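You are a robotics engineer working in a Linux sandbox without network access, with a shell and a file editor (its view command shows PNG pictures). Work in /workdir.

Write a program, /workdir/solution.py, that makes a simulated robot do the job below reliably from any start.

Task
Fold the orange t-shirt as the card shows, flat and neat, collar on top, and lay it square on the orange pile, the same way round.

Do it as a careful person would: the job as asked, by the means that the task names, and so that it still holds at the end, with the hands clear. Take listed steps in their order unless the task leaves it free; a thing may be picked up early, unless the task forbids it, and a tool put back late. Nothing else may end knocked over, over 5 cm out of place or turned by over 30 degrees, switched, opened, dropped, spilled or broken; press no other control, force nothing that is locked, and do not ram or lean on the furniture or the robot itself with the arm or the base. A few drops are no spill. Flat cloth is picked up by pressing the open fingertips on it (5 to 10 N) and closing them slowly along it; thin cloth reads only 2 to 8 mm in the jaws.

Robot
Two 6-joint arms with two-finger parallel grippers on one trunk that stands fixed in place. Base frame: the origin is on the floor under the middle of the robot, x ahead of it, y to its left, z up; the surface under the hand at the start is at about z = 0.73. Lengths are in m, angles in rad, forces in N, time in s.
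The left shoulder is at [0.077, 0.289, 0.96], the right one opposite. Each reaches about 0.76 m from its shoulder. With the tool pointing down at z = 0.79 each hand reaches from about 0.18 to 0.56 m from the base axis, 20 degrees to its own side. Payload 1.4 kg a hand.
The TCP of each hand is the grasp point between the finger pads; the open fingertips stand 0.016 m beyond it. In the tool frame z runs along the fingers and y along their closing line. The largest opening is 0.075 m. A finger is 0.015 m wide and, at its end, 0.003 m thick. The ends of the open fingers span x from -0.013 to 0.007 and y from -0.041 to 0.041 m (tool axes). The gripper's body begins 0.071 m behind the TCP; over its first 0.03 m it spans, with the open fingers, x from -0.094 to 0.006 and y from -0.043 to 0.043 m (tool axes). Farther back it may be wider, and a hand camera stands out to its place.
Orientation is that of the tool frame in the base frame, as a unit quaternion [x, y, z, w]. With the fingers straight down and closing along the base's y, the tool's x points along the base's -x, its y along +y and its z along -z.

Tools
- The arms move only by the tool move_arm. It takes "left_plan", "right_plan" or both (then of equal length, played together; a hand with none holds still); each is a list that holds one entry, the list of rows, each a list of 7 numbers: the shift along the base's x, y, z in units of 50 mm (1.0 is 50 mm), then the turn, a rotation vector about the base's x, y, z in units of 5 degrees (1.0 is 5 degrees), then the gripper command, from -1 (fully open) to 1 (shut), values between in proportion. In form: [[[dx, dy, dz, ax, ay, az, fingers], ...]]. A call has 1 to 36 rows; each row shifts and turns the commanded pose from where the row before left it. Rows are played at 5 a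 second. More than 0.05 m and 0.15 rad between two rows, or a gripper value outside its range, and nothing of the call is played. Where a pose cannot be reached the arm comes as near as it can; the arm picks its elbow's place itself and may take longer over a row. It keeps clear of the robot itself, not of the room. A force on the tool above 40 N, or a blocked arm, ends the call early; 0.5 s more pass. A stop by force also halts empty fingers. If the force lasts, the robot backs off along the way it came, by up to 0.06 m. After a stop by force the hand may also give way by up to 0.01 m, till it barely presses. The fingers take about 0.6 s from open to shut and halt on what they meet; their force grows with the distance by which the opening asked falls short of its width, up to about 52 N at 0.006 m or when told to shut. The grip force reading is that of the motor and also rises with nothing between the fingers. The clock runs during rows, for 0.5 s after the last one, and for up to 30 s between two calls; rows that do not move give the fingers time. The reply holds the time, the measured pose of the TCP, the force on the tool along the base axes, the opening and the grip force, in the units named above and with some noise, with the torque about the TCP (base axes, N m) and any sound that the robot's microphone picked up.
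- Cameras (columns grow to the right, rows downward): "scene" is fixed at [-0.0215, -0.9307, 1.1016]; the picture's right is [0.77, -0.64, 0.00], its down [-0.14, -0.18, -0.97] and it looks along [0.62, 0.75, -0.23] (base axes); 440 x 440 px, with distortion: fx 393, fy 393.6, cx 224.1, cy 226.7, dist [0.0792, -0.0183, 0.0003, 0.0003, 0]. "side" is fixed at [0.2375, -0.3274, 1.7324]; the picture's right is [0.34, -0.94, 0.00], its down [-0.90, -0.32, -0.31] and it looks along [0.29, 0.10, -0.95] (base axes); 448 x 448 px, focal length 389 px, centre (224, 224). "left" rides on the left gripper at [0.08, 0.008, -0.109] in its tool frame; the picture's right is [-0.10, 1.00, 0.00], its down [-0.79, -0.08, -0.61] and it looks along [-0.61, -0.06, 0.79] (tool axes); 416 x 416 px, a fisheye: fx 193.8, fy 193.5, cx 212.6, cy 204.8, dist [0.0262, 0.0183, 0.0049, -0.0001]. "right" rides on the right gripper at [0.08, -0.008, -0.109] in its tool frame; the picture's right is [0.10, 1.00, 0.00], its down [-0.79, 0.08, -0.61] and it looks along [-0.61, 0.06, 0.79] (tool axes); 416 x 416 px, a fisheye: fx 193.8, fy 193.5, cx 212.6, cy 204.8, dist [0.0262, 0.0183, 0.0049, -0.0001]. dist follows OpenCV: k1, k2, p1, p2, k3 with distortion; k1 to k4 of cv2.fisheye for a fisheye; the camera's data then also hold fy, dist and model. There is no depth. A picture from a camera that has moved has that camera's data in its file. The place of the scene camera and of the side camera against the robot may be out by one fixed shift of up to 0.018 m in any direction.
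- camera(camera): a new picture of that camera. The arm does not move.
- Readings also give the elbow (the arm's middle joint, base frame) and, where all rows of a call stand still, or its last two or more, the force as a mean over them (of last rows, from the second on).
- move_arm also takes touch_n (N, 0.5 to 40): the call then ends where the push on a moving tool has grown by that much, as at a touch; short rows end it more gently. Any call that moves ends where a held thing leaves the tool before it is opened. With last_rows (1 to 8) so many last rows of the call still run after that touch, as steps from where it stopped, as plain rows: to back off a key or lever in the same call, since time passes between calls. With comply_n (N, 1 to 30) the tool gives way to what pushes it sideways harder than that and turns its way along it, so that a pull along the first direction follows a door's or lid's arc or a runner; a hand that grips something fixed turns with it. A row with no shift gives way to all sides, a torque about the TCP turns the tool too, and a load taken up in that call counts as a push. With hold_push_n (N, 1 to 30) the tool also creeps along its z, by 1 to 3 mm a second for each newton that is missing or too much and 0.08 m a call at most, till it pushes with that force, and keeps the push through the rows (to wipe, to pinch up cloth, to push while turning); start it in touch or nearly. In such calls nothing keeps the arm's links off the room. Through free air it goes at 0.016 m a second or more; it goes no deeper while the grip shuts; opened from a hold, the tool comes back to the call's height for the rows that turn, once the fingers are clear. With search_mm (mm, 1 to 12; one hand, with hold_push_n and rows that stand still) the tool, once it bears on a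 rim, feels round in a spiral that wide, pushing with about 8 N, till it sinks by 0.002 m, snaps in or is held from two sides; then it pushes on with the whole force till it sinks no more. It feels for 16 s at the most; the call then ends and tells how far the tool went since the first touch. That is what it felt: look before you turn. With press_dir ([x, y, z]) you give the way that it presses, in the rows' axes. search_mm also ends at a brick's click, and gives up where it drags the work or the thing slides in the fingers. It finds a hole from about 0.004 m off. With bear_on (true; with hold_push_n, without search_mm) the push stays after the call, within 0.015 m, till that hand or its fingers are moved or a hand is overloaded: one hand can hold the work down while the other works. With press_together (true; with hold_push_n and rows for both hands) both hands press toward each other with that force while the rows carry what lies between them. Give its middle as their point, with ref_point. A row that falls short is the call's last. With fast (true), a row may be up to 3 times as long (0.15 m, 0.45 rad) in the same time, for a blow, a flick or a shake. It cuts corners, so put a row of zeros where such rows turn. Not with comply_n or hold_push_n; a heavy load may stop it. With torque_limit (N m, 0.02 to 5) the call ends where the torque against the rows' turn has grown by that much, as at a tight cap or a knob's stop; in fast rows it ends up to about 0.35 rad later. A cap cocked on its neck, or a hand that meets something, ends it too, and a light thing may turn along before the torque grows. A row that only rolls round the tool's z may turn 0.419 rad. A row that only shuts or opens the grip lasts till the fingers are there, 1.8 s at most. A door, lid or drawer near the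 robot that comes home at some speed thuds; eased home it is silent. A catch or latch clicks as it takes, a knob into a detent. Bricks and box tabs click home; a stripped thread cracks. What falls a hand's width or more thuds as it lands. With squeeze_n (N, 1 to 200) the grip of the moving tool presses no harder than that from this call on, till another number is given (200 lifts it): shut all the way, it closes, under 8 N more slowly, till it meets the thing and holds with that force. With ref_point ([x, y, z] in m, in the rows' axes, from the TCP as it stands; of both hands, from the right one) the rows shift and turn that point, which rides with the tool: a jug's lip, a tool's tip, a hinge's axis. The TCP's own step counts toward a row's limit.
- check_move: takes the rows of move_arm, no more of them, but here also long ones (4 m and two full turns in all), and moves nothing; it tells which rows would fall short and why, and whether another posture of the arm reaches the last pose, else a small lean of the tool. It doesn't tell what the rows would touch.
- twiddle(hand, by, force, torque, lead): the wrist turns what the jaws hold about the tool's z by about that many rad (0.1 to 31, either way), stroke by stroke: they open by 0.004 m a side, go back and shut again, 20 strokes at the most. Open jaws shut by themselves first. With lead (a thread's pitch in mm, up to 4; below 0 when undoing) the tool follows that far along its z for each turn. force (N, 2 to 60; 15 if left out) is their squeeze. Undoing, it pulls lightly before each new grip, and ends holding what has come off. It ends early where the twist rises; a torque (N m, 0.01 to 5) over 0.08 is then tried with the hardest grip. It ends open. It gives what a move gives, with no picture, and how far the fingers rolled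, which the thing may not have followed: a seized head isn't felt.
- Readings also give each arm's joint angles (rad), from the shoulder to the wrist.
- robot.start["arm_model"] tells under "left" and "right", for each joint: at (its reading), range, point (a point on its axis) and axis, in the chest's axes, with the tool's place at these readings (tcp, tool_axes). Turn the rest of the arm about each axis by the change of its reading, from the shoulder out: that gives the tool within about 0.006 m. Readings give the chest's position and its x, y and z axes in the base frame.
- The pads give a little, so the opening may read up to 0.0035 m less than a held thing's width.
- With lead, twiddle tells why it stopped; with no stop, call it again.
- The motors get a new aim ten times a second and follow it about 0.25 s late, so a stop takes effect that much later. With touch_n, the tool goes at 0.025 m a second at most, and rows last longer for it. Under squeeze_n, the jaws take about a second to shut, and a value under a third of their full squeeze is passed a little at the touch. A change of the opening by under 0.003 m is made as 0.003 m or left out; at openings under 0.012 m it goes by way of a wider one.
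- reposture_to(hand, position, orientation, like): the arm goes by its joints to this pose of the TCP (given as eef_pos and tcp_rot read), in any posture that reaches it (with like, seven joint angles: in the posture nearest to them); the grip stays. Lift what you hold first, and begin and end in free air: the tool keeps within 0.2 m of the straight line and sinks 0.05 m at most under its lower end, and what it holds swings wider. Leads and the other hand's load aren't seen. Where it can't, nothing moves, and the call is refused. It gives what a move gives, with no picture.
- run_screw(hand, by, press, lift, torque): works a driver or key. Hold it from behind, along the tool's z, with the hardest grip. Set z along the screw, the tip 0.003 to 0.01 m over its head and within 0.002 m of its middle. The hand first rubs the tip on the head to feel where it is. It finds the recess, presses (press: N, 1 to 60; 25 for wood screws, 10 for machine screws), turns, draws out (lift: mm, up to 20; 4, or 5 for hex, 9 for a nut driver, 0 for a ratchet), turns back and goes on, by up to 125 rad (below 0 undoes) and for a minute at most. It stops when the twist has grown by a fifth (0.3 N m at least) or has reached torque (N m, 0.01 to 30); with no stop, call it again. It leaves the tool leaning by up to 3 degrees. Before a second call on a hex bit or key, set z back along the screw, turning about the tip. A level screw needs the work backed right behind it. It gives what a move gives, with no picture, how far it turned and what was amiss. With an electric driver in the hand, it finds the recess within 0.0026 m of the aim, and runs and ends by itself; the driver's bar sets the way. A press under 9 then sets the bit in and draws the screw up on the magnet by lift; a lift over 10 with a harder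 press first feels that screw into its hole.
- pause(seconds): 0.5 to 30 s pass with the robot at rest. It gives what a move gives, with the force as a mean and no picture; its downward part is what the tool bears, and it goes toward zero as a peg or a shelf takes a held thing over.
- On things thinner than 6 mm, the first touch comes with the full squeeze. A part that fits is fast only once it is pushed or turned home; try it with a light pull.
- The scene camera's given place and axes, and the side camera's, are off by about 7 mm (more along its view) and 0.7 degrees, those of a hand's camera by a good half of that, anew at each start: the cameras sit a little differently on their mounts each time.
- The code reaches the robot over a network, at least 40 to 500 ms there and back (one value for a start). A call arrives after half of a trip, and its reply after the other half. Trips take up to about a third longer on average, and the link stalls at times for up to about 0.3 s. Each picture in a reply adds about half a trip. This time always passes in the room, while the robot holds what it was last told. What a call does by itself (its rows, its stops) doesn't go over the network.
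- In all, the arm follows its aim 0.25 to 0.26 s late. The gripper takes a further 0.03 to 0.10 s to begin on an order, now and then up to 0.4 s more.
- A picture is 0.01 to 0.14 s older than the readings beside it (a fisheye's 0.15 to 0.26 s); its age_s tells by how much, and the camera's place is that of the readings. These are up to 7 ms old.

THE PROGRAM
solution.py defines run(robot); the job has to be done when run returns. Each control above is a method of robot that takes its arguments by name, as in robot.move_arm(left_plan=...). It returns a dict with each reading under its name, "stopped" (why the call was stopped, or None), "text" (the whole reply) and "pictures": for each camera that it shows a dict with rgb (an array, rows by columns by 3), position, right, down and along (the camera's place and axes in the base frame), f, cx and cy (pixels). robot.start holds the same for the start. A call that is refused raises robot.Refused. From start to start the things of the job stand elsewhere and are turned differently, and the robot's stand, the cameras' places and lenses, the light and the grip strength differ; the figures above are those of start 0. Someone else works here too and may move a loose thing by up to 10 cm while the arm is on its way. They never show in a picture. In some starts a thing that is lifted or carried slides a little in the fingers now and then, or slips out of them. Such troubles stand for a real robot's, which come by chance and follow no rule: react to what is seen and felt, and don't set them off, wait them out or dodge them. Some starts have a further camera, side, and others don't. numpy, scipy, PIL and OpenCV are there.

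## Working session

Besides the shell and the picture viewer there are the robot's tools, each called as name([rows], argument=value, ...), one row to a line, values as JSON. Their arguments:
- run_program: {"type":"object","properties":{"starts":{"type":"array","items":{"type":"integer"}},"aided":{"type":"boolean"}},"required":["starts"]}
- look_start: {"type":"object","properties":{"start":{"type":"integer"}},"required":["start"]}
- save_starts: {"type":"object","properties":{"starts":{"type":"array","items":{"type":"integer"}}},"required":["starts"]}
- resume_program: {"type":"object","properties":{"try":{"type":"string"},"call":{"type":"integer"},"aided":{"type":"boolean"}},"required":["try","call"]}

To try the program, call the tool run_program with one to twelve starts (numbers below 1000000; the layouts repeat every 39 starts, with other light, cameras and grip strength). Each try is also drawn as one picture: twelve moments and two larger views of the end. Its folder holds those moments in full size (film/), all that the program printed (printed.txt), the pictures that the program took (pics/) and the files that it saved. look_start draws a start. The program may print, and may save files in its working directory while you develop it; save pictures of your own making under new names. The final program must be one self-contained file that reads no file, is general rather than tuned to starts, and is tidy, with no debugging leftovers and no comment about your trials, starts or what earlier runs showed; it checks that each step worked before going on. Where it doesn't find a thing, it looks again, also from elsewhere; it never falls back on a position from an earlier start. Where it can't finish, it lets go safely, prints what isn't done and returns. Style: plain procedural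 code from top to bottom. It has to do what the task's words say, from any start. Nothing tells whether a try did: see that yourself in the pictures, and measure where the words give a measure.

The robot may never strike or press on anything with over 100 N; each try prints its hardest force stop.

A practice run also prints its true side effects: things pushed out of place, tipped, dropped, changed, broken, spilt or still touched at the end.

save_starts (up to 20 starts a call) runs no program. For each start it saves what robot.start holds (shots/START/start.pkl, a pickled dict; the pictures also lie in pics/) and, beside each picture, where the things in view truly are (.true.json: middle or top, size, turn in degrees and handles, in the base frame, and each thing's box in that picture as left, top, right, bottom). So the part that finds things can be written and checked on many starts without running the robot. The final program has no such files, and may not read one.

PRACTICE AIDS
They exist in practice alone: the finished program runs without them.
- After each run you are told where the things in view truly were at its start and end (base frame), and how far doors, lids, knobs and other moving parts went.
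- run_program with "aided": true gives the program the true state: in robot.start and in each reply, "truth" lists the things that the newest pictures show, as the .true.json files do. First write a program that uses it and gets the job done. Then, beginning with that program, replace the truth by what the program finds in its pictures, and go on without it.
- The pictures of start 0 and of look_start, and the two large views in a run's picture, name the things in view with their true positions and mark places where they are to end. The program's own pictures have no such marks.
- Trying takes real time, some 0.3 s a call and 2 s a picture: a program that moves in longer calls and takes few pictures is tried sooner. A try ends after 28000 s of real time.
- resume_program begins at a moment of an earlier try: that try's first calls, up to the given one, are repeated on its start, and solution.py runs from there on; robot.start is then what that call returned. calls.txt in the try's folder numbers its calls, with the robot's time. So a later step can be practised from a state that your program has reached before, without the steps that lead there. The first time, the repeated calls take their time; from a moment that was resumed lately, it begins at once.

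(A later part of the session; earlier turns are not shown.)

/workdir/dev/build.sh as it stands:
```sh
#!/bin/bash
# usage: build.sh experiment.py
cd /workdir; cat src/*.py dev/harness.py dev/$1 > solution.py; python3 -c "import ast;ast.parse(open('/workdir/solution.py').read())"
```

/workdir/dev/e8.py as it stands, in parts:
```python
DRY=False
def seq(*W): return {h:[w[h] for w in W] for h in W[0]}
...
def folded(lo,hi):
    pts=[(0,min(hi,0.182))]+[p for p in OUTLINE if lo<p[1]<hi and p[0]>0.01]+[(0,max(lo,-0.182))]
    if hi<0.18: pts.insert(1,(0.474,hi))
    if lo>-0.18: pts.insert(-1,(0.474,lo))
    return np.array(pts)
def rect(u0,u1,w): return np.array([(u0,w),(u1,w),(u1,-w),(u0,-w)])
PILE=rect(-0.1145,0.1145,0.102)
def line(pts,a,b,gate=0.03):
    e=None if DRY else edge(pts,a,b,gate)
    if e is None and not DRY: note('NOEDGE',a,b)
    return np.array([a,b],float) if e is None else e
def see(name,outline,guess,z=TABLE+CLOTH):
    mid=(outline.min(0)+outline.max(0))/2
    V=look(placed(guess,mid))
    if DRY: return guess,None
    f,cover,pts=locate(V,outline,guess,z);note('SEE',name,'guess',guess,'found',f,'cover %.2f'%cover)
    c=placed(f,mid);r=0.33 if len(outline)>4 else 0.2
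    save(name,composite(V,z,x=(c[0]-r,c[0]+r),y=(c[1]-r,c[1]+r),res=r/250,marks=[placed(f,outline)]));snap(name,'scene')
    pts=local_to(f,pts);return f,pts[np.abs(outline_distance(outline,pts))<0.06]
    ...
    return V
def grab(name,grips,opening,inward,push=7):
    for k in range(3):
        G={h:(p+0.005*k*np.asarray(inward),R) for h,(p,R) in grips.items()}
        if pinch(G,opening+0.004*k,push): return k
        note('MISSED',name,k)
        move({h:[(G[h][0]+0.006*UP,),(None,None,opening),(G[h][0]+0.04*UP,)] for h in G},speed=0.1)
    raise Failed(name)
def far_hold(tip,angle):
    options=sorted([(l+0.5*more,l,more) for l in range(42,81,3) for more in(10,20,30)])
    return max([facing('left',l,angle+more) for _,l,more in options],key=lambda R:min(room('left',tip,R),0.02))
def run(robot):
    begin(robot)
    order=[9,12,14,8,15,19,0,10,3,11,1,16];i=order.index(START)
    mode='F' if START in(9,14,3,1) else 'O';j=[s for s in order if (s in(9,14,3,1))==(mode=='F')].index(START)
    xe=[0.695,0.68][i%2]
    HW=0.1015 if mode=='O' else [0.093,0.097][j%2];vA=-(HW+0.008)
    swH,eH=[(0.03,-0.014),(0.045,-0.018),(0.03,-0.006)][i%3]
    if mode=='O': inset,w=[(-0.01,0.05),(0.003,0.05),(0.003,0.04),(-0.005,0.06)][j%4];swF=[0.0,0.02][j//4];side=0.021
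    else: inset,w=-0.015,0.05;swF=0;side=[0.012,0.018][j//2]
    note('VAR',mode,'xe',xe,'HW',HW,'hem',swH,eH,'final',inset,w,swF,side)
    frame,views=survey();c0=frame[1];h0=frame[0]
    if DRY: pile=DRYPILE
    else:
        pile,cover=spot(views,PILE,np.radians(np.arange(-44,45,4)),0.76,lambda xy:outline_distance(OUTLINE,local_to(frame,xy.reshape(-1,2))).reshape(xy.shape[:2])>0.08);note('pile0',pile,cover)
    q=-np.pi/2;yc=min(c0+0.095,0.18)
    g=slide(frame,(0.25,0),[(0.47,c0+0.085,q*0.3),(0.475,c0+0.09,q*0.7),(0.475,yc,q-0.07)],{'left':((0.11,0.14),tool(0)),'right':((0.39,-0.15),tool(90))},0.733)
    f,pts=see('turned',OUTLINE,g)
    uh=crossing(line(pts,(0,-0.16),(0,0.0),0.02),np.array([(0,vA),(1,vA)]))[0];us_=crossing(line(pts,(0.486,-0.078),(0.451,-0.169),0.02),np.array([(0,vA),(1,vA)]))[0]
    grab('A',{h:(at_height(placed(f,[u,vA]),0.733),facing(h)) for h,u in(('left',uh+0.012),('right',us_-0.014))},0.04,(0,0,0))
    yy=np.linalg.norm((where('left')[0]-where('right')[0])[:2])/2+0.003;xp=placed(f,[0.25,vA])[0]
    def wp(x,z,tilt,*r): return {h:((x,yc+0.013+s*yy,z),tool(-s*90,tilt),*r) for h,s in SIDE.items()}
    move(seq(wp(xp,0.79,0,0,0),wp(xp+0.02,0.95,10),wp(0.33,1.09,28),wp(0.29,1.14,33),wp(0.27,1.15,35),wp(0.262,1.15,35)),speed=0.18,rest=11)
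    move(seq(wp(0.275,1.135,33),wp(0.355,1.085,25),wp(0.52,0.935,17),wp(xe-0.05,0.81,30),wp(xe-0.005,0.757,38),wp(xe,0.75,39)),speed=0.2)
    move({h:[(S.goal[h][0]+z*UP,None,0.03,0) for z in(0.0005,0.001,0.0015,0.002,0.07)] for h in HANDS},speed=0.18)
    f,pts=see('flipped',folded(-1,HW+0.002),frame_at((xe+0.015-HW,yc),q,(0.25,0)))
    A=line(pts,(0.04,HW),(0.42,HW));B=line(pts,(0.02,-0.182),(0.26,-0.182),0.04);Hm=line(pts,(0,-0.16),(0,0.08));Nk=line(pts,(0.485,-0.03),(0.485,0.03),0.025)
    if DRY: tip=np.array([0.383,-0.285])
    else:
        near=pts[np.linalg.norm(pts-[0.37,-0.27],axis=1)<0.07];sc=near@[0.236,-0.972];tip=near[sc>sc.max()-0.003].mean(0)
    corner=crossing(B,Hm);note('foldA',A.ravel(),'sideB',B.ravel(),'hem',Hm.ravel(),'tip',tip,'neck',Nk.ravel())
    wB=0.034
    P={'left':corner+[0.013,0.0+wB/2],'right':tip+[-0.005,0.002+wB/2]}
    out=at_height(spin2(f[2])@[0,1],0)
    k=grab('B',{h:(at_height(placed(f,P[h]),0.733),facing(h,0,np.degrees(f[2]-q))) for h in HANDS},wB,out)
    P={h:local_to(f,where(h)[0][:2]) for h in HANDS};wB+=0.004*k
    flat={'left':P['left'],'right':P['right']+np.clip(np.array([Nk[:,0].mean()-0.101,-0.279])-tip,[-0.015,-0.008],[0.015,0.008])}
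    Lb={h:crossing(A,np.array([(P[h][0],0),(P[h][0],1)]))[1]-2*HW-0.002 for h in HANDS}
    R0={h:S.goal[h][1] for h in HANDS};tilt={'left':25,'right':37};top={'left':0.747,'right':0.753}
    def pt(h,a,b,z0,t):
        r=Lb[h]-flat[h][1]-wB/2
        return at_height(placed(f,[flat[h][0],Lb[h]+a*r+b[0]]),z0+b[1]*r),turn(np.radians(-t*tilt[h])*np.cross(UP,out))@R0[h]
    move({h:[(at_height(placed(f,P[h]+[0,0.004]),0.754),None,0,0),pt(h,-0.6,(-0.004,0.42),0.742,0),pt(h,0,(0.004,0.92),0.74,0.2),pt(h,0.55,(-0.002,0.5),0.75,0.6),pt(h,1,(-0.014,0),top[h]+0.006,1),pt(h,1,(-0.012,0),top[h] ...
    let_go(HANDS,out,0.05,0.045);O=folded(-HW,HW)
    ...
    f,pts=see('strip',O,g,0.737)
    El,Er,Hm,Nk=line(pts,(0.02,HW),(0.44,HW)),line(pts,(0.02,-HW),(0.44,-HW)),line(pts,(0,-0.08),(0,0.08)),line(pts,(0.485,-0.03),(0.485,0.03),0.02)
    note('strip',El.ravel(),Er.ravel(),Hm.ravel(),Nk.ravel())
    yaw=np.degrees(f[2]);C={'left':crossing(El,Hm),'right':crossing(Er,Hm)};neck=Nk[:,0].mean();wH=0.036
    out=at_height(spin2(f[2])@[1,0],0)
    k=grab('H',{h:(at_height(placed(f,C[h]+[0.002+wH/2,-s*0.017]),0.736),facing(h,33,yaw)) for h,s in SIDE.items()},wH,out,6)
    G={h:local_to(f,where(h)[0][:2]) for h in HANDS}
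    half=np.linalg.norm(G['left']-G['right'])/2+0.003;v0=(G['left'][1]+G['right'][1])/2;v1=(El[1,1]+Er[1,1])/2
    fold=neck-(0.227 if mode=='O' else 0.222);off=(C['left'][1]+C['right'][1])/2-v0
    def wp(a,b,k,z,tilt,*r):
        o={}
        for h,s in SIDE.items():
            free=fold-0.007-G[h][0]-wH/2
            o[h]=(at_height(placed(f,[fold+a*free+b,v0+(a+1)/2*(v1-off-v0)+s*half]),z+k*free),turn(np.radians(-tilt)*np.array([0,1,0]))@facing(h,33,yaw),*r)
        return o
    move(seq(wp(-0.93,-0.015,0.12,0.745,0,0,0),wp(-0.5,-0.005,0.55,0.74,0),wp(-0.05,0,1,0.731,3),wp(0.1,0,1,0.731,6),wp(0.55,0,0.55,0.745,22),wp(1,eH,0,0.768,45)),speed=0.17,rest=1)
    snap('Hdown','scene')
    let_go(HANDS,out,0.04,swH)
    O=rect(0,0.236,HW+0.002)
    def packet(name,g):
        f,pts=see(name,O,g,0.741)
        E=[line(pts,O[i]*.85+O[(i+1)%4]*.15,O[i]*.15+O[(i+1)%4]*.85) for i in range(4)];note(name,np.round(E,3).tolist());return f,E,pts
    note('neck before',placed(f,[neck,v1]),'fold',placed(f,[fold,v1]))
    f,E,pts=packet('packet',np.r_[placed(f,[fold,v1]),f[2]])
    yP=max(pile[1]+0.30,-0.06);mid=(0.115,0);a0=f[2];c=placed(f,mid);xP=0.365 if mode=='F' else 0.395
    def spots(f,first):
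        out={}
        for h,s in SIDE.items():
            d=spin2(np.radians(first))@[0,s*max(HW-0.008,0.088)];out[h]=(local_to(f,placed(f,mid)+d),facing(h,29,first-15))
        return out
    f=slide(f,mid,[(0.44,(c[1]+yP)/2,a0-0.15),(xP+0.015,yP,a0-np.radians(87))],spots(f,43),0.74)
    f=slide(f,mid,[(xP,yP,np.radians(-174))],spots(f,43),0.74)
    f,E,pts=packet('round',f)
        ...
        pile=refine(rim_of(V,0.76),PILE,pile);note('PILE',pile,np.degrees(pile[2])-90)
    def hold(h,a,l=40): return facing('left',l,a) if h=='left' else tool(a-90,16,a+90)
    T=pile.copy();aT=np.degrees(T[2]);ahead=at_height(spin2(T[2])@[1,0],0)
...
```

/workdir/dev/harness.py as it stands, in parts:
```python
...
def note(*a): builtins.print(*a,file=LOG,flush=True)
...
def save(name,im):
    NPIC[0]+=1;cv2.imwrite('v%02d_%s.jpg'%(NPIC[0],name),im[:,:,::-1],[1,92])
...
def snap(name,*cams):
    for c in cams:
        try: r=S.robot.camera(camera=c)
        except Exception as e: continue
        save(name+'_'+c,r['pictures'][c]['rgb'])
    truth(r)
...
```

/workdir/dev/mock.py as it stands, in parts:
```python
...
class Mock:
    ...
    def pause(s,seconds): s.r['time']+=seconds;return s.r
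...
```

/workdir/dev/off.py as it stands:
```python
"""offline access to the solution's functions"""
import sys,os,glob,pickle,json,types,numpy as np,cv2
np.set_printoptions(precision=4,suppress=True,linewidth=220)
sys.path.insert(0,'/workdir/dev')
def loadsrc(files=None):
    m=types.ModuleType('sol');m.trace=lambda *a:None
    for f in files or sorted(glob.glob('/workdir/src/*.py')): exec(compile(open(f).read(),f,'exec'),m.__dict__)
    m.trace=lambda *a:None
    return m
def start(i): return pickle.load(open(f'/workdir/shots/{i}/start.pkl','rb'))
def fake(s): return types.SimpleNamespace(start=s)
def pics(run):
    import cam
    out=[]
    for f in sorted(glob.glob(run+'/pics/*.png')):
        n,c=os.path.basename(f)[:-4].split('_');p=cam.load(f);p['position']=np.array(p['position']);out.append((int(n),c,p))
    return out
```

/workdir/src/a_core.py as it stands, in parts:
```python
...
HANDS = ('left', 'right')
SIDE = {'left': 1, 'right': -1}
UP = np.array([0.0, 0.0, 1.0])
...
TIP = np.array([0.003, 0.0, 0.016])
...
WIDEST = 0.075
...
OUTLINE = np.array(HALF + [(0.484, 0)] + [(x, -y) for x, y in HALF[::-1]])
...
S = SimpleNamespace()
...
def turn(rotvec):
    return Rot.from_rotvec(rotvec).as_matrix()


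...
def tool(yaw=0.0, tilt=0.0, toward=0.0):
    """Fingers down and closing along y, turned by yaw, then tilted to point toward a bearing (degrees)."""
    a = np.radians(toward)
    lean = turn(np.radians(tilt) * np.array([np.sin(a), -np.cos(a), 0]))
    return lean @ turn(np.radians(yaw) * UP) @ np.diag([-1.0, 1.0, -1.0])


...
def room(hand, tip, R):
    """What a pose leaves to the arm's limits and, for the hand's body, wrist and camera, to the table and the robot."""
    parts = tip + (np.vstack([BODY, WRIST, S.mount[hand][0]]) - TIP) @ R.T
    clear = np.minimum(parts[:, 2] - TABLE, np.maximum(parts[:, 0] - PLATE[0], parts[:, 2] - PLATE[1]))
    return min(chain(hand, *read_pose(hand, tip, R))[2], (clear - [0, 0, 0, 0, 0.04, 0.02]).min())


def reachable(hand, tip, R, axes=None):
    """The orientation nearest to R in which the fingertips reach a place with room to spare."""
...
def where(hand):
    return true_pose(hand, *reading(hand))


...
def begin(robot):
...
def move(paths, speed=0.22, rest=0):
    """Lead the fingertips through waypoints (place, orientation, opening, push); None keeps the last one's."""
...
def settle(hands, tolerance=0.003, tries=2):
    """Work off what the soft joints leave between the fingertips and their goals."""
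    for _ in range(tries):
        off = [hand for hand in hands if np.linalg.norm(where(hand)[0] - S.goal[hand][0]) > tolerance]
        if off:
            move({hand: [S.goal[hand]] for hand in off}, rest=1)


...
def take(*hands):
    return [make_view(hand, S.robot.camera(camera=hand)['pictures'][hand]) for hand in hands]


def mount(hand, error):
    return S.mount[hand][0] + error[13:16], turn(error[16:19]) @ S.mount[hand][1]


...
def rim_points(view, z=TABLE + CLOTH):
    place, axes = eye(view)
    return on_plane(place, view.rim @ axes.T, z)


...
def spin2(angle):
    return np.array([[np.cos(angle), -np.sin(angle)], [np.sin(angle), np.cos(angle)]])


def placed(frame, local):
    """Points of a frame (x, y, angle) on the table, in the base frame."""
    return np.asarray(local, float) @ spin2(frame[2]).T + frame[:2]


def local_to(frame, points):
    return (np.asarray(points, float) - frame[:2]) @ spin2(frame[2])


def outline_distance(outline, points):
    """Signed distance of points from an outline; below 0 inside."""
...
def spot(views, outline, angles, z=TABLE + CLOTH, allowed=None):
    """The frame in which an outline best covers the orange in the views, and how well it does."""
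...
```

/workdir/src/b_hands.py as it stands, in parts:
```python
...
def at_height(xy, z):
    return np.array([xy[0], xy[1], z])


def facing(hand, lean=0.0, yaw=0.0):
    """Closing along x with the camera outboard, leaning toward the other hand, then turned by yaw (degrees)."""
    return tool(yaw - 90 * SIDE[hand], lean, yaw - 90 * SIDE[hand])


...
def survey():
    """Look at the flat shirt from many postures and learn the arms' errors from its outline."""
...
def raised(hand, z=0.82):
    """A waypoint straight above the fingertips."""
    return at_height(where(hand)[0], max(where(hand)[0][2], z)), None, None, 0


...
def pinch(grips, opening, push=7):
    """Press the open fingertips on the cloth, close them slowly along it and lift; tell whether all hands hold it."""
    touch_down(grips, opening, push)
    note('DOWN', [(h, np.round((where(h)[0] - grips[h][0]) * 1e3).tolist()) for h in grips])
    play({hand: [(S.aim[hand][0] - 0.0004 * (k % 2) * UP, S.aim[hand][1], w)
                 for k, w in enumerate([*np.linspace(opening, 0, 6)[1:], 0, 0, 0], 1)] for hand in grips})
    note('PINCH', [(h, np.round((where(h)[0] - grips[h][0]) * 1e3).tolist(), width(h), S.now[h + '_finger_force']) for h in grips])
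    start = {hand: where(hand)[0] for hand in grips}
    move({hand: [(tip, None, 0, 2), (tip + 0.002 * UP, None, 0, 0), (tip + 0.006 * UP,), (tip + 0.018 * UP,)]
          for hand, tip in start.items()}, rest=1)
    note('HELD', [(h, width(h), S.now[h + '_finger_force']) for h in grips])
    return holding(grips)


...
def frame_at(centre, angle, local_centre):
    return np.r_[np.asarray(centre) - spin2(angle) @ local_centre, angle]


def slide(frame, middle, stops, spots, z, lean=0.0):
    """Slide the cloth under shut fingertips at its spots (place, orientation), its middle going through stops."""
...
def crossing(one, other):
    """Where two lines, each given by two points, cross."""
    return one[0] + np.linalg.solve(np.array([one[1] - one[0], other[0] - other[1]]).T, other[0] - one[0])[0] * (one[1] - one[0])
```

```bash
cd /workdir
python3 - <<'E'
s=open('/workdir/dev/e8.py').read()
head=s[:s.index('def run(robot):')]
head=head.replace("def grab(",'''def top_views(name,pile):
    V=[];c=at_height(pile[:2],0.79)
    for d in((-0.06,0.07),(0.07,0.07),(0.07,-0.07),(-0.06,-0.07),(0,0)):
        cam=at_height(placed(pile,d),1.04);a=c-cam;R0=tool(-30,0.7*np.degrees(np.arctan2(np.hypot(*a[:2]),-a[2])),np.degrees(np.arctan2(a[1],a[0])));R=R0
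        for _ in range(2):
            tip=cam-R@(S.mount['right'][0]-TIP);R=reachable('right',tip,R0)
        move({'right':[raised('right',0.87),(tip,R,WIDEST)][len(V)>0:]},rest=3);V+=take('right')
    if not DRY:
        pickle.dump([(v.hand,v.picture) for v in V],open('set_%s.pkl'%name,'wb'));snap(name,'scene')
        pickle.dump({k:getattr(S,k) for k in('error','mount','base','middle')}|{'pile':pile},open('state.pkl','wb'))
    return V
def fold_end(view,T):
    p=local_to(T,rim_points(view,0.79)[0]);band=p[(p[:,0]>-0.1)&(p[:,0]<-0.06)&(np.abs(p[:,1])<0.17)&(np.abs(p[:,1])>0.05)]
    l,r,n=band[band[:,1]>0,1],band[band[:,1]<0,1],p[(np.abs(p[:,1])<0.06)&(p[:,0]<-0.07)&(p[:,0]>-0.18),0]
    return [np.median(x) if len(x)>2 else np.nan for x in(l,r,n)]
def grab(''')
open('/workdir/dev/e9.py','w').write(head+'''def run(robot):
    begin(robot)
    order=[9,12,14,8,15,19,0,10,3,11,1,16];i=order.index(START%39);short=START>=39
    fv=(i+START//39)%4;HW=0.1015;vA=-(HW+0.008);xe=0.675
    swH,eH=[(0.03,-0.006),(0.022,-0.002),(0.03,-0.01)][i%3]
    leans=[(29,27),(40,16)][i%2];swF,zF,tF=[(0.02,0.797,25),(0.035,0.792,25),(0.035,0.792,8)][(i//2)%3];LEN,inset,w=[(0.227,-0.01,0.05),(0.234,-0.008,0.056)][i//6];side=0.021
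    note('VAR','flip',fv,'hem',swH,eH,'leans',leans,'release',swF,zF,tF,'len',LEN,inset,w)
    frame,views=survey();c0=frame[1];h0=frame[0]
    if DRY: pile=DRYPILE
    else:
        pile,cover=spot(views,PILE,np.radians(np.arange(-44,45,4)),0.76,lambda xy:outline_distance(OUTLINE,local_to(frame,xy.reshape(-1,2))).reshape(xy.shape[:2])>0.08);note('pile0',pile,cover)
    q=-np.pi/2;yc=min(c0+0.095,0.18)
    g=slide(frame,(0.25,0),[(0.47,c0+0.085,q*0.3),(0.475,c0+0.09,q*0.7),(0.475,yc,q-0.07)],{'left':((0.11,0.14),tool(0)),'right':((0.39,-0.15),tool(90))},0.733)
    f,pts=see('turned',OUTLINE,g)
    uh=crossing(line(pts,(0,-0.16),(0,0.0),0.02),np.array([(0,vA),(1,vA)]))[0];us_=crossing(line(pts,(0.486,-0.078),(0.451,-0.169),0.02),np.array([(0,vA),(1,vA)]))[0]
    grab('A',{h:(at_height(placed(f,[u,vA]),0.733),facing(h)) for h,u in(('left',uh+0.012),('right',us_-0.014))},0.04,(0,0,0))
    yy=np.linalg.norm((where('left')[0]-where('right')[0])[:2])/2+0.003;xp=placed(f,[0.25,vA])[0]
    def wp(x,z,tilt,dy=0,*r): return {h:((x,yc+0.013+dy+s*yy,z),tool(-s*90,tilt),*r) for h,s in SIDE.items()}
    dy=-0.04*(fv==2)
    if fv==0:
        move(seq(wp(xp,0.79,0,0,0,0),wp(xp+0.02,0.95,10),wp(0.33,1.09,28),wp(0.29,1.14,33),wp(0.27,1.15,35),wp(0.262,1.15,35)),speed=0.18,rest=1)
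        for k in range(6):
            snap('swing%d'%k,'scene')
        S.now=robot.pause(seconds=3.5)
    else:
        move(seq(wp(xp,0.79,0,0,0,0),wp(xp,0.93,8,dy/2),wp(0.3,1.05,25,dy),wp(0.255,1.085,30,dy),wp(0.248,1.1,31,dy),wp(0.247,1.108,32,dy),wp(0.249,1.116,32,dy),wp(0.252,1.124,33,dy),wp(0.255,1.132,33,dy),wp(0.257,1.14,33,dy)),speed=0.18,rest=1)
        for k in range(6):
            snap('swing%d'%k,'scene')
        S.now=robot.pause(seconds=0.5)
    first={0:[wp(0.27,1.125,32),wp(0.34,1.075,25)],1:[wp(0.27,1.125,32),wp(0.34,1.075,25)],2:[wp(0.27,1.125,32,dy),wp(0.34,1.075,25,dy*0.55),wp(0.385,1.035,22)],3:[wp(0.262,1.13,32),wp(0.335,1.103,28),wp(0.37,1.06,24)]}[fv]
    move(seq(*first,wp(0.51,0.93,15),wp(xe-0.045,0.81,27),wp(xe-0.005,0.757,35),wp(xe,0.75,36)),speed=0.2)
    move({h:[(S.goal[h][0]+z*UP,None,0.03,0) for z in(0.0005,0.001,0.0015,0.002,0.07)] for h in HANDS},speed=0.18)
    f,pts=see('flipped',folded(-1,HW+0.002),frame_at((xe+0.015-HW,yc),q,(0.25,0)))
    if short: return
'''+s[s.index("    A=line(pts,(0.04,HW)"):s.index("    def hold(h,a,l=40)")].replace("(0.227 if mode=='O' else 0.222)","LEN").replace("xP=0.365 if mode=='F' else 0.395","xP=0.395").replace("O=rect(0,0.236,HW+0.002)","O=rect(0,LEN+0.009,HW+0.002)").replace("    snap('Hdown','scene')\n","")+'''    def hold(h,a,l): return facing('left',l,a) if h=='left' else tool(a-90,leans[1],a+90)
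    T=pile.copy();aT=np.degrees(T[2]);ahead=at_height(spin2(T[2])@[1,0],0)
    def wp(fr,u,z,l,v=0): return {h:(at_height(placed(fr,[u,v+s*half]),z),hold(h,np.degrees(fr[2]),l),0,0) for h,s in SIDE.items()}
    V={'left':crossing(E[2],np.array([(0.17,0),(0.17,1)]))[1],'right':crossing(E[0],np.array([(0.17,0),(0.17,1)]))[1]};vm=(V['left']+V['right'])/2
    vL=HW-side;ue=0.122-(inset+w);us=-0.128;shift=0;skew=[0.008,0.018][i%2]
    def end(): return at_height(placed(T,[ue+skew/2,vL+shift]),zF)
    while room('left',end(),far_hold(end(),aT))<0.006 and vL<0.09: vL+=0.003
    while room('left',end(),far_hold(end(),aT))<0.003: shift+=0.002
    C={}
    for h,v in(('left',vm-vL),('right',vm+HW-side)):
        near=np.zeros((0,2)) if DRY else pts[(np.abs(pts[:,1]-v)<0.008)&(pts[:,0]>0.2)]
        C[h]=np.array([np.median(near[:,0]) if len(near) else LEN+0.005,v])
    note('CORNERS',C,'vL',vL,'SHIFT',shift)
    inward=at_height(spin2(f[2])@[-1,0],0);dip=turn(np.radians(-6 if inset<0 else 0)*np.cross(UP,inward))
    move({'right':[(at_height(placed(f,C['right']),0.93),hold('right',al,0))]})
    uG=(C['left'][0]+C['right'][0])/2-inset-w/2
    grab('O',{h:(at_height(placed(f,[uG,C[h][1]]),0.737),dip@hold(h,al,leans[0])) for h in HANDS},w,inward,7)
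    half=np.linalg.norm((where('left')[0]-where('right')[0])[:2])/2+0.002
    F=np.r_[(where('left')[0]+where('right')[0])[:2]/2,np.radians(al)]
    off=local_to(f,F[:2])[1]-vm;zt=0.972+LEN-0.227-(w+inset-0.04)
    note('half',half,'off',off)
    M=(F+np.r_[placed(T,[us,0]),T[2]])/2;R_end=far_hold(end(),aT)
    def lay(t,k,tilt,dz=0,dv=0):
        W={}
        for h,s in SIDE.items():
            R=turn(np.radians(-tilt)*np.cross(UP,ahead))@hold(h,aT,0) if h=='right' else R_end if t>0.5 else hold(h,aT,60)
            W[h]=(at_height(placed(T,[us+t*(ue-us+s*skew/2),s*half-off+t*shift+dv]),zF+k*(zt-zF+s*skew/2)+dz),R,0,0)
        return W
    l0=leans[0]
    move(seq(wp(F,0.01,0.80,l0),wp(F,0.04,0.88,l0),wp(F,0.09,0.95,l0),wp(F,0.09,zt+0.035,l0+5),wp(M,0.03,zt+0.035,50),lay(0,1,0,0.035,0.03),lay(0,1,0,0.032,0.008),lay(0,1,0,0.03)),speed=0.13,rest=6)
    for k in range(3): snap('carry%d'%k,'scene')
    for k in range(3):
        settle(HANDS,0.004,1)
        move(seq(lay(0.0,1,0),lay(0.27,0.82,0),lay(0.66,0.46,0)),speed=0.12,rest=2)
        if DRY: break
        view=take('right')[0];save('mid%d'%k,view.picture['rgb']);pickle.dump([(view.hand,view.picture)],open('set_mid%d.pkl'%k,'wb'));snap('mid%d'%k,'scene')
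        l,r,n=fold_end(view,T);e=(l+r)/2 if not l-r>0.212 else (r+0.106 if -r>l else l-0.106)
        note('MID',k,'%.3f %.3f %.3f'%(l,r,n),'e %.3f skew %.3f us %.3f'%(e,skew,us))
        e=np.nan_to_num(e);du=np.nan_to_num(n+0.126)
        if k==2 or (abs(e)<0.006 and abs(du)<0.009): break
        up=[lay(0.27,0.82,0),lay(0.05,1,0)];skew=np.clip(skew-0.8*e,-0.04,0.04);us=np.clip(us-0.8*du,-0.15,-0.11)
        move(seq(*up,lay(0,1,0,0.015),lay(0,1,0,0.03)),speed=0.1,rest=6)
    R_end=far_hold(end(),aT)
    move(seq(lay(0.88,0.2,0.7*tF),lay(1,0,tF)),speed=0.12,rest=2);snap('laid','scene','right')
    paths={}
    for h in HANDS:
        tip,R=S.goal[h][:2];way=ahead
        for a in range(0,80,5):
            way=turn(np.radians(a)*UP)@ahead;e_=tip+way*(0.025+swF)
            if room(h,e_,reachable(h,e_,R))>0.002: break
        aside=R[:,1]*np.sign(R[:,1]@ahead)*0.025;e_=tip+aside+swF*way+(way-ahead)*0.025;note('WAY',h,a)
        paths[h]=[(tip+t*aside,R,t*0.05,0) for t in(0.35,0.7,1)]+[(e_,),(e_+0.01*UP,),(e_+0.06*UP,)]
    move(paths,speed=0.09)
    move({'left':[(where('left')[0]+[0.0,0.1,0.06],facing('left',55)),((0.36,0.2,0.97),facing('left',25))]})
    top_views('end0',pile)
    R=tool(aT-90,0);W=[raised('right',0.87)]
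    for v in(0,0.04,0.08,-0.04,-0.08):
        p=placed(T,[-0.094,v]);W+=[(at_height(p,0.83),R,0.025,0),(at_height(p,0.79),),(at_height(p,0.778),),(None,None,None,4),(None,),(at_height(p,0.79),None,None,0),(at_height(p,0.83),)]
    move({'right':W},speed=0.15)
    top_views('end1',pile)
    W=[raised('right',0.87)];z,u0,u1=[(0.781,0.06,0.075),(0.79,0.04,0.13)][(i+i//2)%2];note('STROKE',z,u0,u1)
    for v in(0.075,-0.075):
        W+=[(at_height(placed(T,[u0,v]),0.83),R,0,0),(at_height(placed(T,[u0,v]),z+0.01),),(at_height(placed(T,[u0,v]),z),),(None,),(at_height(placed(T,[u1,v]),z),),(None,),(at_height(placed(T,[u1,v]),0.83),)]
    move({'right':W},speed=0.1)
    top_views('end2',pile)
''')
E
sed -i 's/\[1:\], 0, 0, 0\], 1)\]/[1:], 0, 0], 1)]/' src/b_hands.py; dev/build.sh e9.py && python3 dev/mock.py 9 12 14 8 15 19 0 10 3 11 1 16 2>&1 | cut -c1-200; grep -h -E "WAY left|CORN" /tmp/dry_start{9,10,16,0,1}/log.txt
```

```text
start 9 [0.174 0.    0.   ]
  call 63 left to [ 0.4902 -0.2731  0.857 ] room 0.040 camz 0.763 camx 0.378
  time 237 calls 82
start 12 [0.174 0.    0.   ]
  time 235 calls 82
start 14 [0.174 0.    0.   ]
  call 58 GAP -0.005 rail upper t=155
  call 59 GAP -0.005 rail upper t=163
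  call 60 GAP -0.007 rail upper t=164
  call 61 GAP -0.004 rail upper t=165
  time 235 calls 83
start 8 [0.224 0.05  0.   ]
  call 27 right to [ 0.6578 -0.0114  0.736 ] room 0.018 camz 0.756 camx 0.432
  call 40 right to [ 0.6716 -0.0222  0.74  ] room 0.024 camz 0.747 camx 0.675
  call 41 right to [ 0.345  -0.1143  0.74  ] room 0.019 camz 0.750 camx 0.228
  time 234 calls 81
start 15 [0.174 0.    0.   ]
  time 235 calls 81
start 19 [0.174 0.    0.   ]
  time 236 calls 82
start 0 [ 0.224 -0.05   0.   ]
  time 236 calls 82
start 10 [ 0.224 -0.1    0.   ]
  call 27 right to [ 0.6578 -0.0714  0.736 ] room 0.018 camz 0.765 camx 0.445
  call 62 left to [ 0.4441 -0.3275  0.797 ] room 0.021 camz 0.763 camx 0.328
  call 63 left to [ 0.486  -0.313   0.8569] room 0.013 camz 0.765 camx 0.386
  time 236 calls 82
start 3 [0.224 0.1   0.   ]
  call 27 right to [0.6578 0.0086 0.736 ] room 0.017 camz 0.745 camx 0.428
  call 40 right to [ 0.6646 -0.0026  0.74  ] room 0.026 camz 0.747 camx 0.668
  call 41 right to [ 0.345  -0.0243  0.74  ] room 0.024 camz 0.749 camx 0.227
  call 42 GAP 0.017 rail rail t=119
  call 47 GAP 0.019 rail rail t=132
  time 238 calls 81
start 11 [0.224 0.1   0.   ]
  call 27 right to [0.6578 0.0086 0.736 ] room 0.017 camz 0.745 camx 0.428
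  call 40 right to [ 0.6646 -0.0026  0.74  ] room 0.026 camz 0.747 camx 0.668
  call 41 right to [ 0.345  -0.0853  0.74  ] room 0.030 camz 0.749 camx 0.228
  time 238 calls 82
start 1 [ 0.174 -0.05   0.   ]
  call 58 GAP -0.037 body upper t=156
  call 59 GAP -0.034 body upper t=164
  call 60 GAP -0.038 body upper t=165
  call 61 GAP -0.037 body upper t=166
  call 62 left to [ 0.3839 -0.3221  0.792 ] room 0.049 camz 0.764 camx 0.260
  time 237 calls 83
start 16 [ 0.224 -0.05   0.   ]
  call 61 left to [ 0.455  -0.3129  0.792 ] room 0.023 camz 0.764 camx 0.334
  call 62 left to [ 0.5119 -0.3014  0.8533] room 0.011 camz 0.757 camx 0.396
  time 234 calls 81
CORNERS {'left': array([ 0.232 , -0.0805]), 'right': array([0.232 , 0.0805])} vL 0.0805 SHIFT 0
WAY left 0
CORNERS {'left': array([ 0.239 , -0.0925]), 'right': array([0.239 , 0.0805])} vL 0.09250000000000001 SHIFT 0.012
WAY left 0
CORNERS {'left': array([ 0.239 , -0.0835]), 'right': array([0.239 , 0.0805])} vL 0.0835 SHIFT 0
WAY left 0
CORNERS {'left': array([ 0.239 , -0.0805]), 'right': array([0.239 , 0.0805])} vL 0.0805 SHIFT 0
WAY left 0
CORNERS {'left': array([ 0.239 , -0.0805]), 'right': array([0.239 , 0.0805])} vL 0.0805 SHIFT 0
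WAY left 0
```

```bash
cd /workdir && sed -i "s/R_end if t>0.5 else hold(h,aT,60)/R_end if t>0.5 else hold(h,min(aT,4-0.3*aT+60*t),60)/" dev/e9.py && dev/build.sh e9.py && python3 dev/mock.py 14 1 9 8 10 15 2 4 5 6 7 13 17 18 2>&1 | cut -c1-200 | grep -v "call 2\|call 4" | tail -30
```

```text
start 1 [ 0.174 -0.05   0.   ]
  call 58 GAP -0.019 rail upper t=156
  call 59 GAP -0.010 rail upper t=164
  call 60 GAP -0.016 rail upper t=165
  call 61 GAP -0.014 rail upper t=166
  call 62 left to [ 0.3839 -0.3221  0.792 ] room 0.049 camz 0.764 camx 0.260
  time 237 calls 83
start 9 [0.174 0.    0.   ]
  call 63 left to [ 0.4902 -0.2731  0.857 ] room 0.040 camz 0.763 camx 0.378
  time 237 calls 82
start 8 [0.224 0.05  0.   ]
  time 234 calls 81
start 10 [ 0.224 -0.1    0.   ]
  call 62 left to [ 0.4441 -0.3275  0.797 ] room 0.021 camz 0.763 camx 0.328
  call 63 left to [ 0.486  -0.313   0.8569] room 0.013 camz 0.765 camx 0.386
  time 236 calls 82
start 15 [0.174 0.    0.   ]
  time 235 calls 81
start 2 [0.174 0.05  0.   ]
Traceback (most recent call last):
  File "/workdir/dev/mock.py", line 40, in <module>
    for n in sys.argv[1:]: dry(int(n))
                           ~~~^^^^^^^^
  File "/workdir/dev/mock.py", line 38, in dry
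    r=Mock(m,n%39);print('start',n,fr);m.run(r);print('  time %.0f calls %d'%(r.r['time'],r.n))
                                       ~~~~~^^^
  File "solution.py", line 716, in run
    order=[9,12,14,8,15,19,0,10,3,11,1,16];i=order.index(START%39);short=START>=39
                                             ~~~~~~~~~~~^^^^^^^^^^
ValueError: 2 is not in list
```

run_program(starts=[9,12,14,8,15,19,0,10,3,11,1,16], aided=true)

```text
start 9: the program ran to its end; ended at 311 s after 158 calls; force stops 0; side effects: none; picture: runs/014_start9/film.png
truly, at the start (base frame, m): orange t-shirt middle [0.434, 0.0, 0.732], its own corners (two of the hem, then the upper outer ends) [[0.174, 0.182, 0.732], [0.174, -0.182, 0.733], [0.561, -0.275, 0.733], [0.561, 0.274, 0.733]], the middle of its top edge [0.658, 0.0, 0.732], 100% lying open; folded orange t-shirt middle [0.391, -0.419, 0.761], turned -77.0 degrees; folded orange t-shirt middle [0.391, -0.409, 0.74], turned -80.0 degrees; small brown beer bottle middle [0.38, 0.553, 0.8], turned -10.0 degrees; small green beer bottle middle [0.467, 0.553, 0.8], turned 60.0 degrees
truly, at the end (base frame, m): orange t-shirt middle [0.383, -0.417, 0.785], its own corners (two of the hem, then the upper outer ends) [[0.498, -0.363, 0.784], [0.469, -0.43, 0.788], [0.383, -0.371, 0.8], [0.366, -0.416, 0.776]], the middle of its top edge [0.496, -0.401, 0.794], 26% lying open; folded orange t-shirt middle [0.391, -0.419, 0.761], turned -77.0 degrees; folded orange t-shirt middle [0.391, -0.409, 0.74], turned -80.0 degrees; folding card middle [0.73, -0.427, 0.863], turned -90.0 degrees; small brown beer bottle middle [0.38, 0.553, 0.8], turned -10.0 degrees; small green beer bottle middle [0.467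, 0.553, 0.8], turned 60.0 degrees

start 12: the program ran to its end; ended at 321 s after 165 calls; force stops 0; side effects: none; picture: runs/014_start12/film.png
truly, at the start (base frame, m): orange t-shirt middle [0.434, 0.0, 0.732], its own corners (two of the hem, then the upper outer ends) [[0.174, 0.182, 0.732], [0.174, -0.182, 0.733], [0.561, -0.275, 0.733], [0.561, 0.274, 0.733]], the middle of its top edge [0.658, 0.0, 0.732], 100% lying open; folded orange t-shirt middle [0.317, -0.372, 0.761], turned -89.0 degrees; folded orange t-shirt middle [0.314, -0.369, 0.74], turned -91.0 degrees; small brown beer bottle middle [0.38, 0.553, 0.8], turned -10.0 degrees; small green beer bottle middle [0.467, 0.553, 0.8], turned 60.0 degrees
truly, at the end (base frame, m): orange t-shirt middle [0.295, -0.359, 0.788], its own corners (two of the hem, then the upper outer ends) [[0.419, -0.341, 0.785], [0.236, -0.264, 0.761], [0.319, -0.327, 0.799], [0.301, -0.385, 0.772]], the middle of its top edge [0.415, -0.359, 0.777], 25% lying open; folded orange t-shirt middle [0.319, -0.37, 0.761], turned -89.0 degrees; folded orange t-shirt middle [0.316, -0.367, 0.74], turned -92.0 degrees; folding card middle [0.721, -0.423, 0.863], turned -93.0 degrees; small brown beer bottle middle [0.38, 0.553, 0.8], turned -10.0 degrees; small green beer bottle middle [0.467, 0.553, 0.8], turned 60.0 degrees

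start 14: the program ran to its end; ended at 288 s after 165 calls; force stops 0; side effects: none; picture: runs/014_start14/film.png
truly, at the start (base frame, m): orange t-shirt middle [0.434, 0.0, 0.732], its own corners (two of the hem, then the upper outer ends) [[0.174, 0.182, 0.732], [0.174, -0.182, 0.733], [0.561, -0.275, 0.733], [0.561, 0.274, 0.733]], the middle of its top edge [0.658, 0.0, 0.732], 100% lying open; folded orange t-shirt middle [0.33, -0.386, 0.761], turned -75.0 degrees; folded orange t-shirt middle [0.329, -0.377, 0.74], turned -77.0 degrees
truly, at the end (base frame, m): orange t-shirt middle [0.289, -0.376, 0.784], its own corners (two of the hem, then the upper outer ends) [[0.394, -0.315, 0.797], [0.415, -0.484, 0.752], [0.312, -0.347, 0.798], [0.325, -0.419, 0.804]], the middle of its top edge [0.289, -0.284, 0.8], 28% lying open; folded orange t-shirt middle [0.342, -0.382, 0.761], turned -77.0 degrees; folded orange t-shirt middle [0.34, -0.372, 0.74], turned -80.0 degrees; folding card middle [0.717, -0.421, 0.863], turned -90.0 degrees; small brown beer bottle middle [0.38, 0.553, 0.8], turned -10.0 degrees; small green beer bottle middle [0.467, 0.553, 0.8], turned 60.0 degrees

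start 8: the program ran to its end; ended at 325 s after 161 calls; force stops 0; side effects: none; picture: runs/014_start8/film.png
truly, at the start (base frame, m): orange t-shirt middle [0.484, 0.05, 0.732], its own corners (two of the hem, then the upper outer ends) [[0.224, 0.232, 0.732], [0.224, -0.132, 0.733], [0.611, -0.224, 0.733], [0.611, 0.324, 0.733]], the middle of its top edge [0.708, 0.05, 0.732], 100% lying open; folded orange t-shirt middle [0.394, -0.347, 0.761], turned -75.0 degrees; folded orange t-shirt middle [0.393, -0.338, 0.74], turned -78.0 degrees
truly, at the end (base frame, m): orange t-shirt middle [0.369, -0.344, 0.789], its own corners (two of the hem, then the upper outer ends) [[0.485, -0.289, 0.785], [0.358, -0.298, 0.773], [0.384, -0.3, 0.805], [0.383, -0.371, 0.772]], the middle of its top edge [0.491, -0.327, 0.775], 25% lying open; folded orange t-shirt middle [0.396, -0.347, 0.761], turned -75.0 degrees; folded orange t-shirt middle [0.395, -0.338, 0.74], turned -78.0 degrees; folding card middle [0.784, -0.38, 0.863], turned -90.0 degrees

start 15: the program ran to its end; ended at 304 s after 170 calls; force stops 0; side effects: none; picture: runs/014_start15/film.png
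truly, at the start (base frame, m): orange t-shirt middle [0.434, 0.0, 0.732], its own corners (two of the hem, then the upper outer ends) [[0.174, 0.182, 0.732], [0.174, -0.182, 0.733], [0.561, -0.275, 0.733], [0.561, 0.274, 0.733]], the middle of its top edge [0.658, 0.0, 0.732], 100% lying open; folded orange t-shirt middle [0.317, -0.371, 0.761], turned -85.0 degrees; folded orange t-shirt middle [0.317, -0.365, 0.74], turned -88.0 degrees; small brown beer bottle middle [0.38, 0.553, 0.8], turned -10.0 degrees; small green beer bottle middle [0.467, 0.553, 0.8], turned 60.0 degrees
truly, at the end (base frame, m): orange t-shirt middle [0.304, -0.368, 0.786], its own corners (two of the hem, then the upper outer ends) [[0.423, -0.32, 0.784], [0.381, -0.395, 0.785], [0.305, -0.324, 0.804], [0.326, -0.4, 0.776]], the middle of its top edge [0.414, -0.369, 0.778], 26% lying open; folded orange t-shirt middle [0.34, -0.365, 0.761], turned -89.0 degrees; folded orange t-shirt middle [0.336, -0.36, 0.74], turned -91.0 degrees; folding card middle [0.73, -0.429, 0.863], turned -92.0 degrees; small brown beer bottle middle [0.38, 0.553, 0.8], turned -10.0 degrees; small green beer bottle middle [0.467, 0.553, 0.8], turned 60.0 degrees

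start 19: the program ran to its end; ended at 309 s after 157 calls; force stops 1, the hardest at 40 N; side effects: none; picture: runs/014_start19/film.png
truly, at the start (base frame, m): orange t-shirt middle [0.434, 0.0, 0.732], its own corners (two of the hem, then the upper outer ends) [[0.174, 0.182, 0.732], [0.174, -0.182, 0.733], [0.561, -0.275, 0.733], [0.561, 0.274, 0.733]], the middle of its top edge [0.658, 0.0, 0.732], 100% lying open; folded orange t-shirt middle [0.347, -0.402, 0.761], turned -91.0 degrees; folded orange t-shirt middle [0.345, -0.399, 0.74], turned -93.0 degrees
truly, at the end (base frame, m): orange t-shirt middle [0.34, -0.403, 0.784], its own corners (two of the hem, then the upper outer ends) [[0.461, -0.391, 0.787], [0.443, -0.416, 0.782], [0.361, -0.343, 0.785], [0.364, -0.444, 0.782]], the middle of its top edge [0.454, -0.399, 0.794], 25% lying open; folded orange t-shirt middle [0.347, -0.402, 0.761], turned -90.0 degrees; folded orange t-shirt middle [0.344, -0.399, 0.74], turned -93.0 degrees; folding card middle [0.721, -0.425, 0.863], turned -89.0 degrees; small brown beer bottle middle [0.38, 0.553, 0.8], turned -10.0 degrees; small green beer bottle middle [0.467, 0.553, 0.8], turned 60.0 degrees

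start 0: the program ran to its end; ended at 300 s after 154 calls; force stops 0; side effects: none; picture: runs/014_start0/film.png
truly, at the start (base frame, m): orange t-shirt middle [0.484, -0.05, 0.732], its own corners (two of the hem, then the upper outer ends) [[0.224, 0.132, 0.732], [0.224, -0.232, 0.733], [0.611, -0.325, 0.733], [0.611, 0.224, 0.733]], the middle of its top edge [0.708, -0.05, 0.732], 100% lying open; folded orange t-shirt middle [0.345, -0.417, 0.761], turned -88.0 degrees; folded orange t-shirt middle [0.342, -0.413, 0.74], turned -91.0 degrees
truly, at the end (base frame, m): orange t-shirt middle [0.346, -0.421, 0.784], its own corners (two of the hem, then the upper outer ends) [[0.466, -0.393, 0.787], [0.433, -0.426, 0.777], [0.347, -0.382, 0.796], [0.368, -0.456, 0.781]], the middle of its top edge [0.453, -0.412, 0.782], 26% lying open; folded orange t-shirt middle [0.345, -0.417, 0.761], turned -88.0 degrees; folded orange t-shirt middle [0.342, -0.413, 0.74], turned -91.0 degrees; small brown beer bottle middle [0.43, 0.503, 0.8], turned -10.0 degrees; folding card middle [0.782, -0.447, 0.863], turned -92.0 degrees; small green beer bottle middle [0.517, 0.503, 0.8], turned 60.0 degrees; small brown beer bottle middle [0.43, 0.589, 0.8], turned -50.0 degrees

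start 10: the program ran to its end; ended at 287 s after 160 calls; force stops 0; side effects: none; picture: runs/014_start10/film.png
truly, at the start (base frame, m): orange t-shirt middle [0.484, -0.1, 0.732], its own corners (two of the hem, then the upper outer ends) [[0.224, 0.082, 0.732], [0.224, -0.282, 0.733], [0.611, -0.375, 0.733], [0.611, 0.174, 0.733]], the middle of its top edge [0.708, -0.1, 0.732], 100% lying open; folded orange t-shirt middle [0.381, -0.475, 0.761], turned -82.0 degrees; folded orange t-shirt middle [0.381, -0.466, 0.74], turned -85.0 degrees; small brown beer bottle middle [0.43, 0.453, 0.8], turned -10.0 degrees
truly, at the end (base frame, m): orange t-shirt middle [0.36, -0.482, 0.785], its own corners (two of the hem, then the upper outer ends) [[0.296, -0.628, 0.738], [0.468, -0.5, 0.773], [0.357, -0.485, 0.772], [0.364, -0.408, 0.772]], the middle of its top edge [0.489, -0.461, 0.773], 29% lying open; folded orange t-shirt middle [0.381, -0.475, 0.761], turned -82.0 degrees; folded orange t-shirt middle [0.381, -0.466, 0.74], turned -85.0 degrees; folding card middle [0.76, -0.518, 0.863], turned -91.0 degrees; small brown beer bottle middle [0.43, 0.453, 0.8], turned -10.0 degrees; small green beer bottle middle [0.517, 0.453, 0.8], turned 60.0 degrees; small brown beer bottle middle [0.43, 0.539, 0.8], turned -50.0 degrees; caddy floor middle [0.31, 0.535, 0.759], turned -90.0 degrees; small green beer bottle middle [0.517, 0.539, 0.8], turned 20.0 degrees

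start 3: the program ran to its end; ended at 344 s after 170 calls; force stops 0; side effects: none; picture: runs/014_start3/film.png
truly, at the start (base frame, m): orange t-shirt middle [0.484, 0.1, 0.732], its own corners (two of the hem, then the upper outer ends) [[0.224, 0.282, 0.732], [0.224, -0.082, 0.733], [0.611, -0.175, 0.733], [0.611, 0.374, 0.733]], the middle of its top edge [0.708, 0.1, 0.732], 100% lying open; folded orange t-shirt middle [0.372, -0.257, 0.761], turned -95.0 degrees; folded orange t-shirt middle [0.369, -0.258, 0.74], turned -98.0 degrees; small brown beer bottle middle [0.43, 0.653, 0.8], turned -10.0 degrees
truly, at the end (base frame, m): orange t-shirt middle [0.355, -0.255, 0.784], its own corners (two of the hem, then the upper outer ends) [[0.456, -0.26, 0.782], [0.43, -0.279, 0.779], [0.358, -0.217, 0.798], [0.379, -0.256, 0.791]], the middle of its top edge [0.463, -0.276, 0.784], 26% lying open; folded orange t-shirt middle [0.4, -0.251, 0.761], turned -100.0 degrees; folded orange t-shirt middle [0.396, -0.254, 0.74], turned -102.0 degrees; folding card middle [0.76, -0.318, 0.863], turned -90.0 degrees

start 11: the program ran to its end; ended at 289 s after 155 calls; force stops 0; side effects: none; picture: runs/014_start11/film.png
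truly, at the start (base frame, m): orange t-shirt middle [0.484, 0.1, 0.732], its own corners (two of the hem, then the upper outer ends) [[0.224, 0.282, 0.732], [0.224, -0.082, 0.733], [0.611, -0.175, 0.733], [0.611, 0.374, 0.733]], the middle of its top edge [0.708, 0.1, 0.732], 100% lying open; folded orange t-shirt middle [0.449, -0.318, 0.761], turned -78.0 degrees; folded orange t-shirt middle [0.448, -0.309, 0.74], turned -81.0 degrees
truly, at the end (base frame, m): orange t-shirt middle [0.446, -0.319, 0.785], its own corners (two of the hem, then the upper outer ends) [[0.557, -0.258, 0.783], [0.558, -0.323, 0.782], [0.457, -0.257, 0.796], [0.463, -0.361, 0.781]], the middle of its top edge [0.55, -0.304, 0.777], 25% lying open; folded orange t-shirt middle [0.449, -0.318, 0.761], turned -78.0 degrees; folded orange t-shirt middle [0.448, -0.309, 0.74], turned -81.0 degrees; folding card middle [0.768, -0.323, 0.863], turned -90.0 degrees

start 1: the program ran to its end; ended at 288 s after 165 calls; force stops 0; side effects: none; picture: runs/014_start1/film.png
truly, at the start (base frame, m): orange t-shirt middle [0.434, -0.05, 0.732], its own corners (two of the hem, then the upper outer ends) [[0.174, 0.132, 0.732], [0.174, -0.232, 0.733], [0.561, -0.325, 0.733], [0.561, 0.224, 0.733]], the middle of its top edge [0.658, -0.05, 0.732], 100% lying open; folded orange t-shirt middle [0.351, -0.454, 0.761], turned -69.0 degrees; folded orange t-shirt middle [0.349, -0.448, 0.74], turned -71.0 degrees; small brown beer bottle middle [0.38, 0.503, 0.8], turned -10.0 degrees
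truly, at the end (base frame, m): orange t-shirt middle [0.358, -0.452, 0.784], its own corners (two of the hem, then the upper outer ends) [[0.463, -0.384, 0.78], [0.463, -0.43, 0.779], [0.334, -0.426, 0.799], [0.368, -0.474, 0.781]], the middle of its top edge [0.475, -0.419, 0.776], 26% lying open; folded orange t-shirt middle [0.363, -0.443, 0.761], turned -73.0 degrees; folded orange t-shirt middle [0.361, -0.435, 0.74], turned -76.0 degrees; folding card middle [0.703, -0.483, 0.863], turned -91.0 degrees; small brown beer bottle middle [0.38, 0.503, 0.8], turned -10.0 degrees; small green beer bottle middle [0.467, 0.503, 0.8], turned 60.0 degrees; small brown beer bottle middle [0.38, 0.589, 0.8], turned -50.0 degrees; small green beer bottle middle [0.467, 0.589, 0.8], turned 20.0 degrees

start 16: the program ran to its end; ended at 325 s after 158 calls; force stops 0; side effects: none; picture: runs/014_start16/film.png
truly, at the start (base frame, m): orange t-shirt middle [0.484, -0.05, 0.732], its own corners (two of the hem, then the upper outer ends) [[0.224, 0.132, 0.732], [0.224, -0.232, 0.733], [0.611, -0.325, 0.733], [0.611, 0.224, 0.733]], the middle of its top edge [0.708, -0.05, 0.732], 100% lying open; folded orange t-shirt middle [0.37, -0.428, 0.761], turned -91.0 degrees; folded orange t-shirt middle [0.367, -0.426, 0.74], turned -93.0 degrees
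truly, at the end (base frame, m): orange t-shirt middle [0.37, -0.428, 0.783], its own corners (two of the hem, then the upper outer ends) [[0.485, -0.422, 0.782], [0.463, -0.441, 0.783], [0.398, -0.381, 0.786], [0.375, -0.464, 0.78]], the middle of its top edge [0.486, -0.432, 0.787], 26% lying open; folded orange t-shirt middle [0.37, -0.428, 0.761], turned -91.0 degrees; folded orange t-shirt middle [0.367, -0.426, 0.74], turned -93.0 degrees; folding card middle [0.773, -0.466, 0.863], turned -87.0 degrees; small brown beer bottle middle [0.43, 0.503, 0.8], turned -10.0 degrees; small green beer bottle middle [0.517, 0.503, 0.8], turned 60.0 degrees; small brown beer bottle middle [0.43, 0.589, 0.8], turned -50.0 degrees; caddy floor middle [0.31, 0.585, 0.759], turned -90.0 degrees
```

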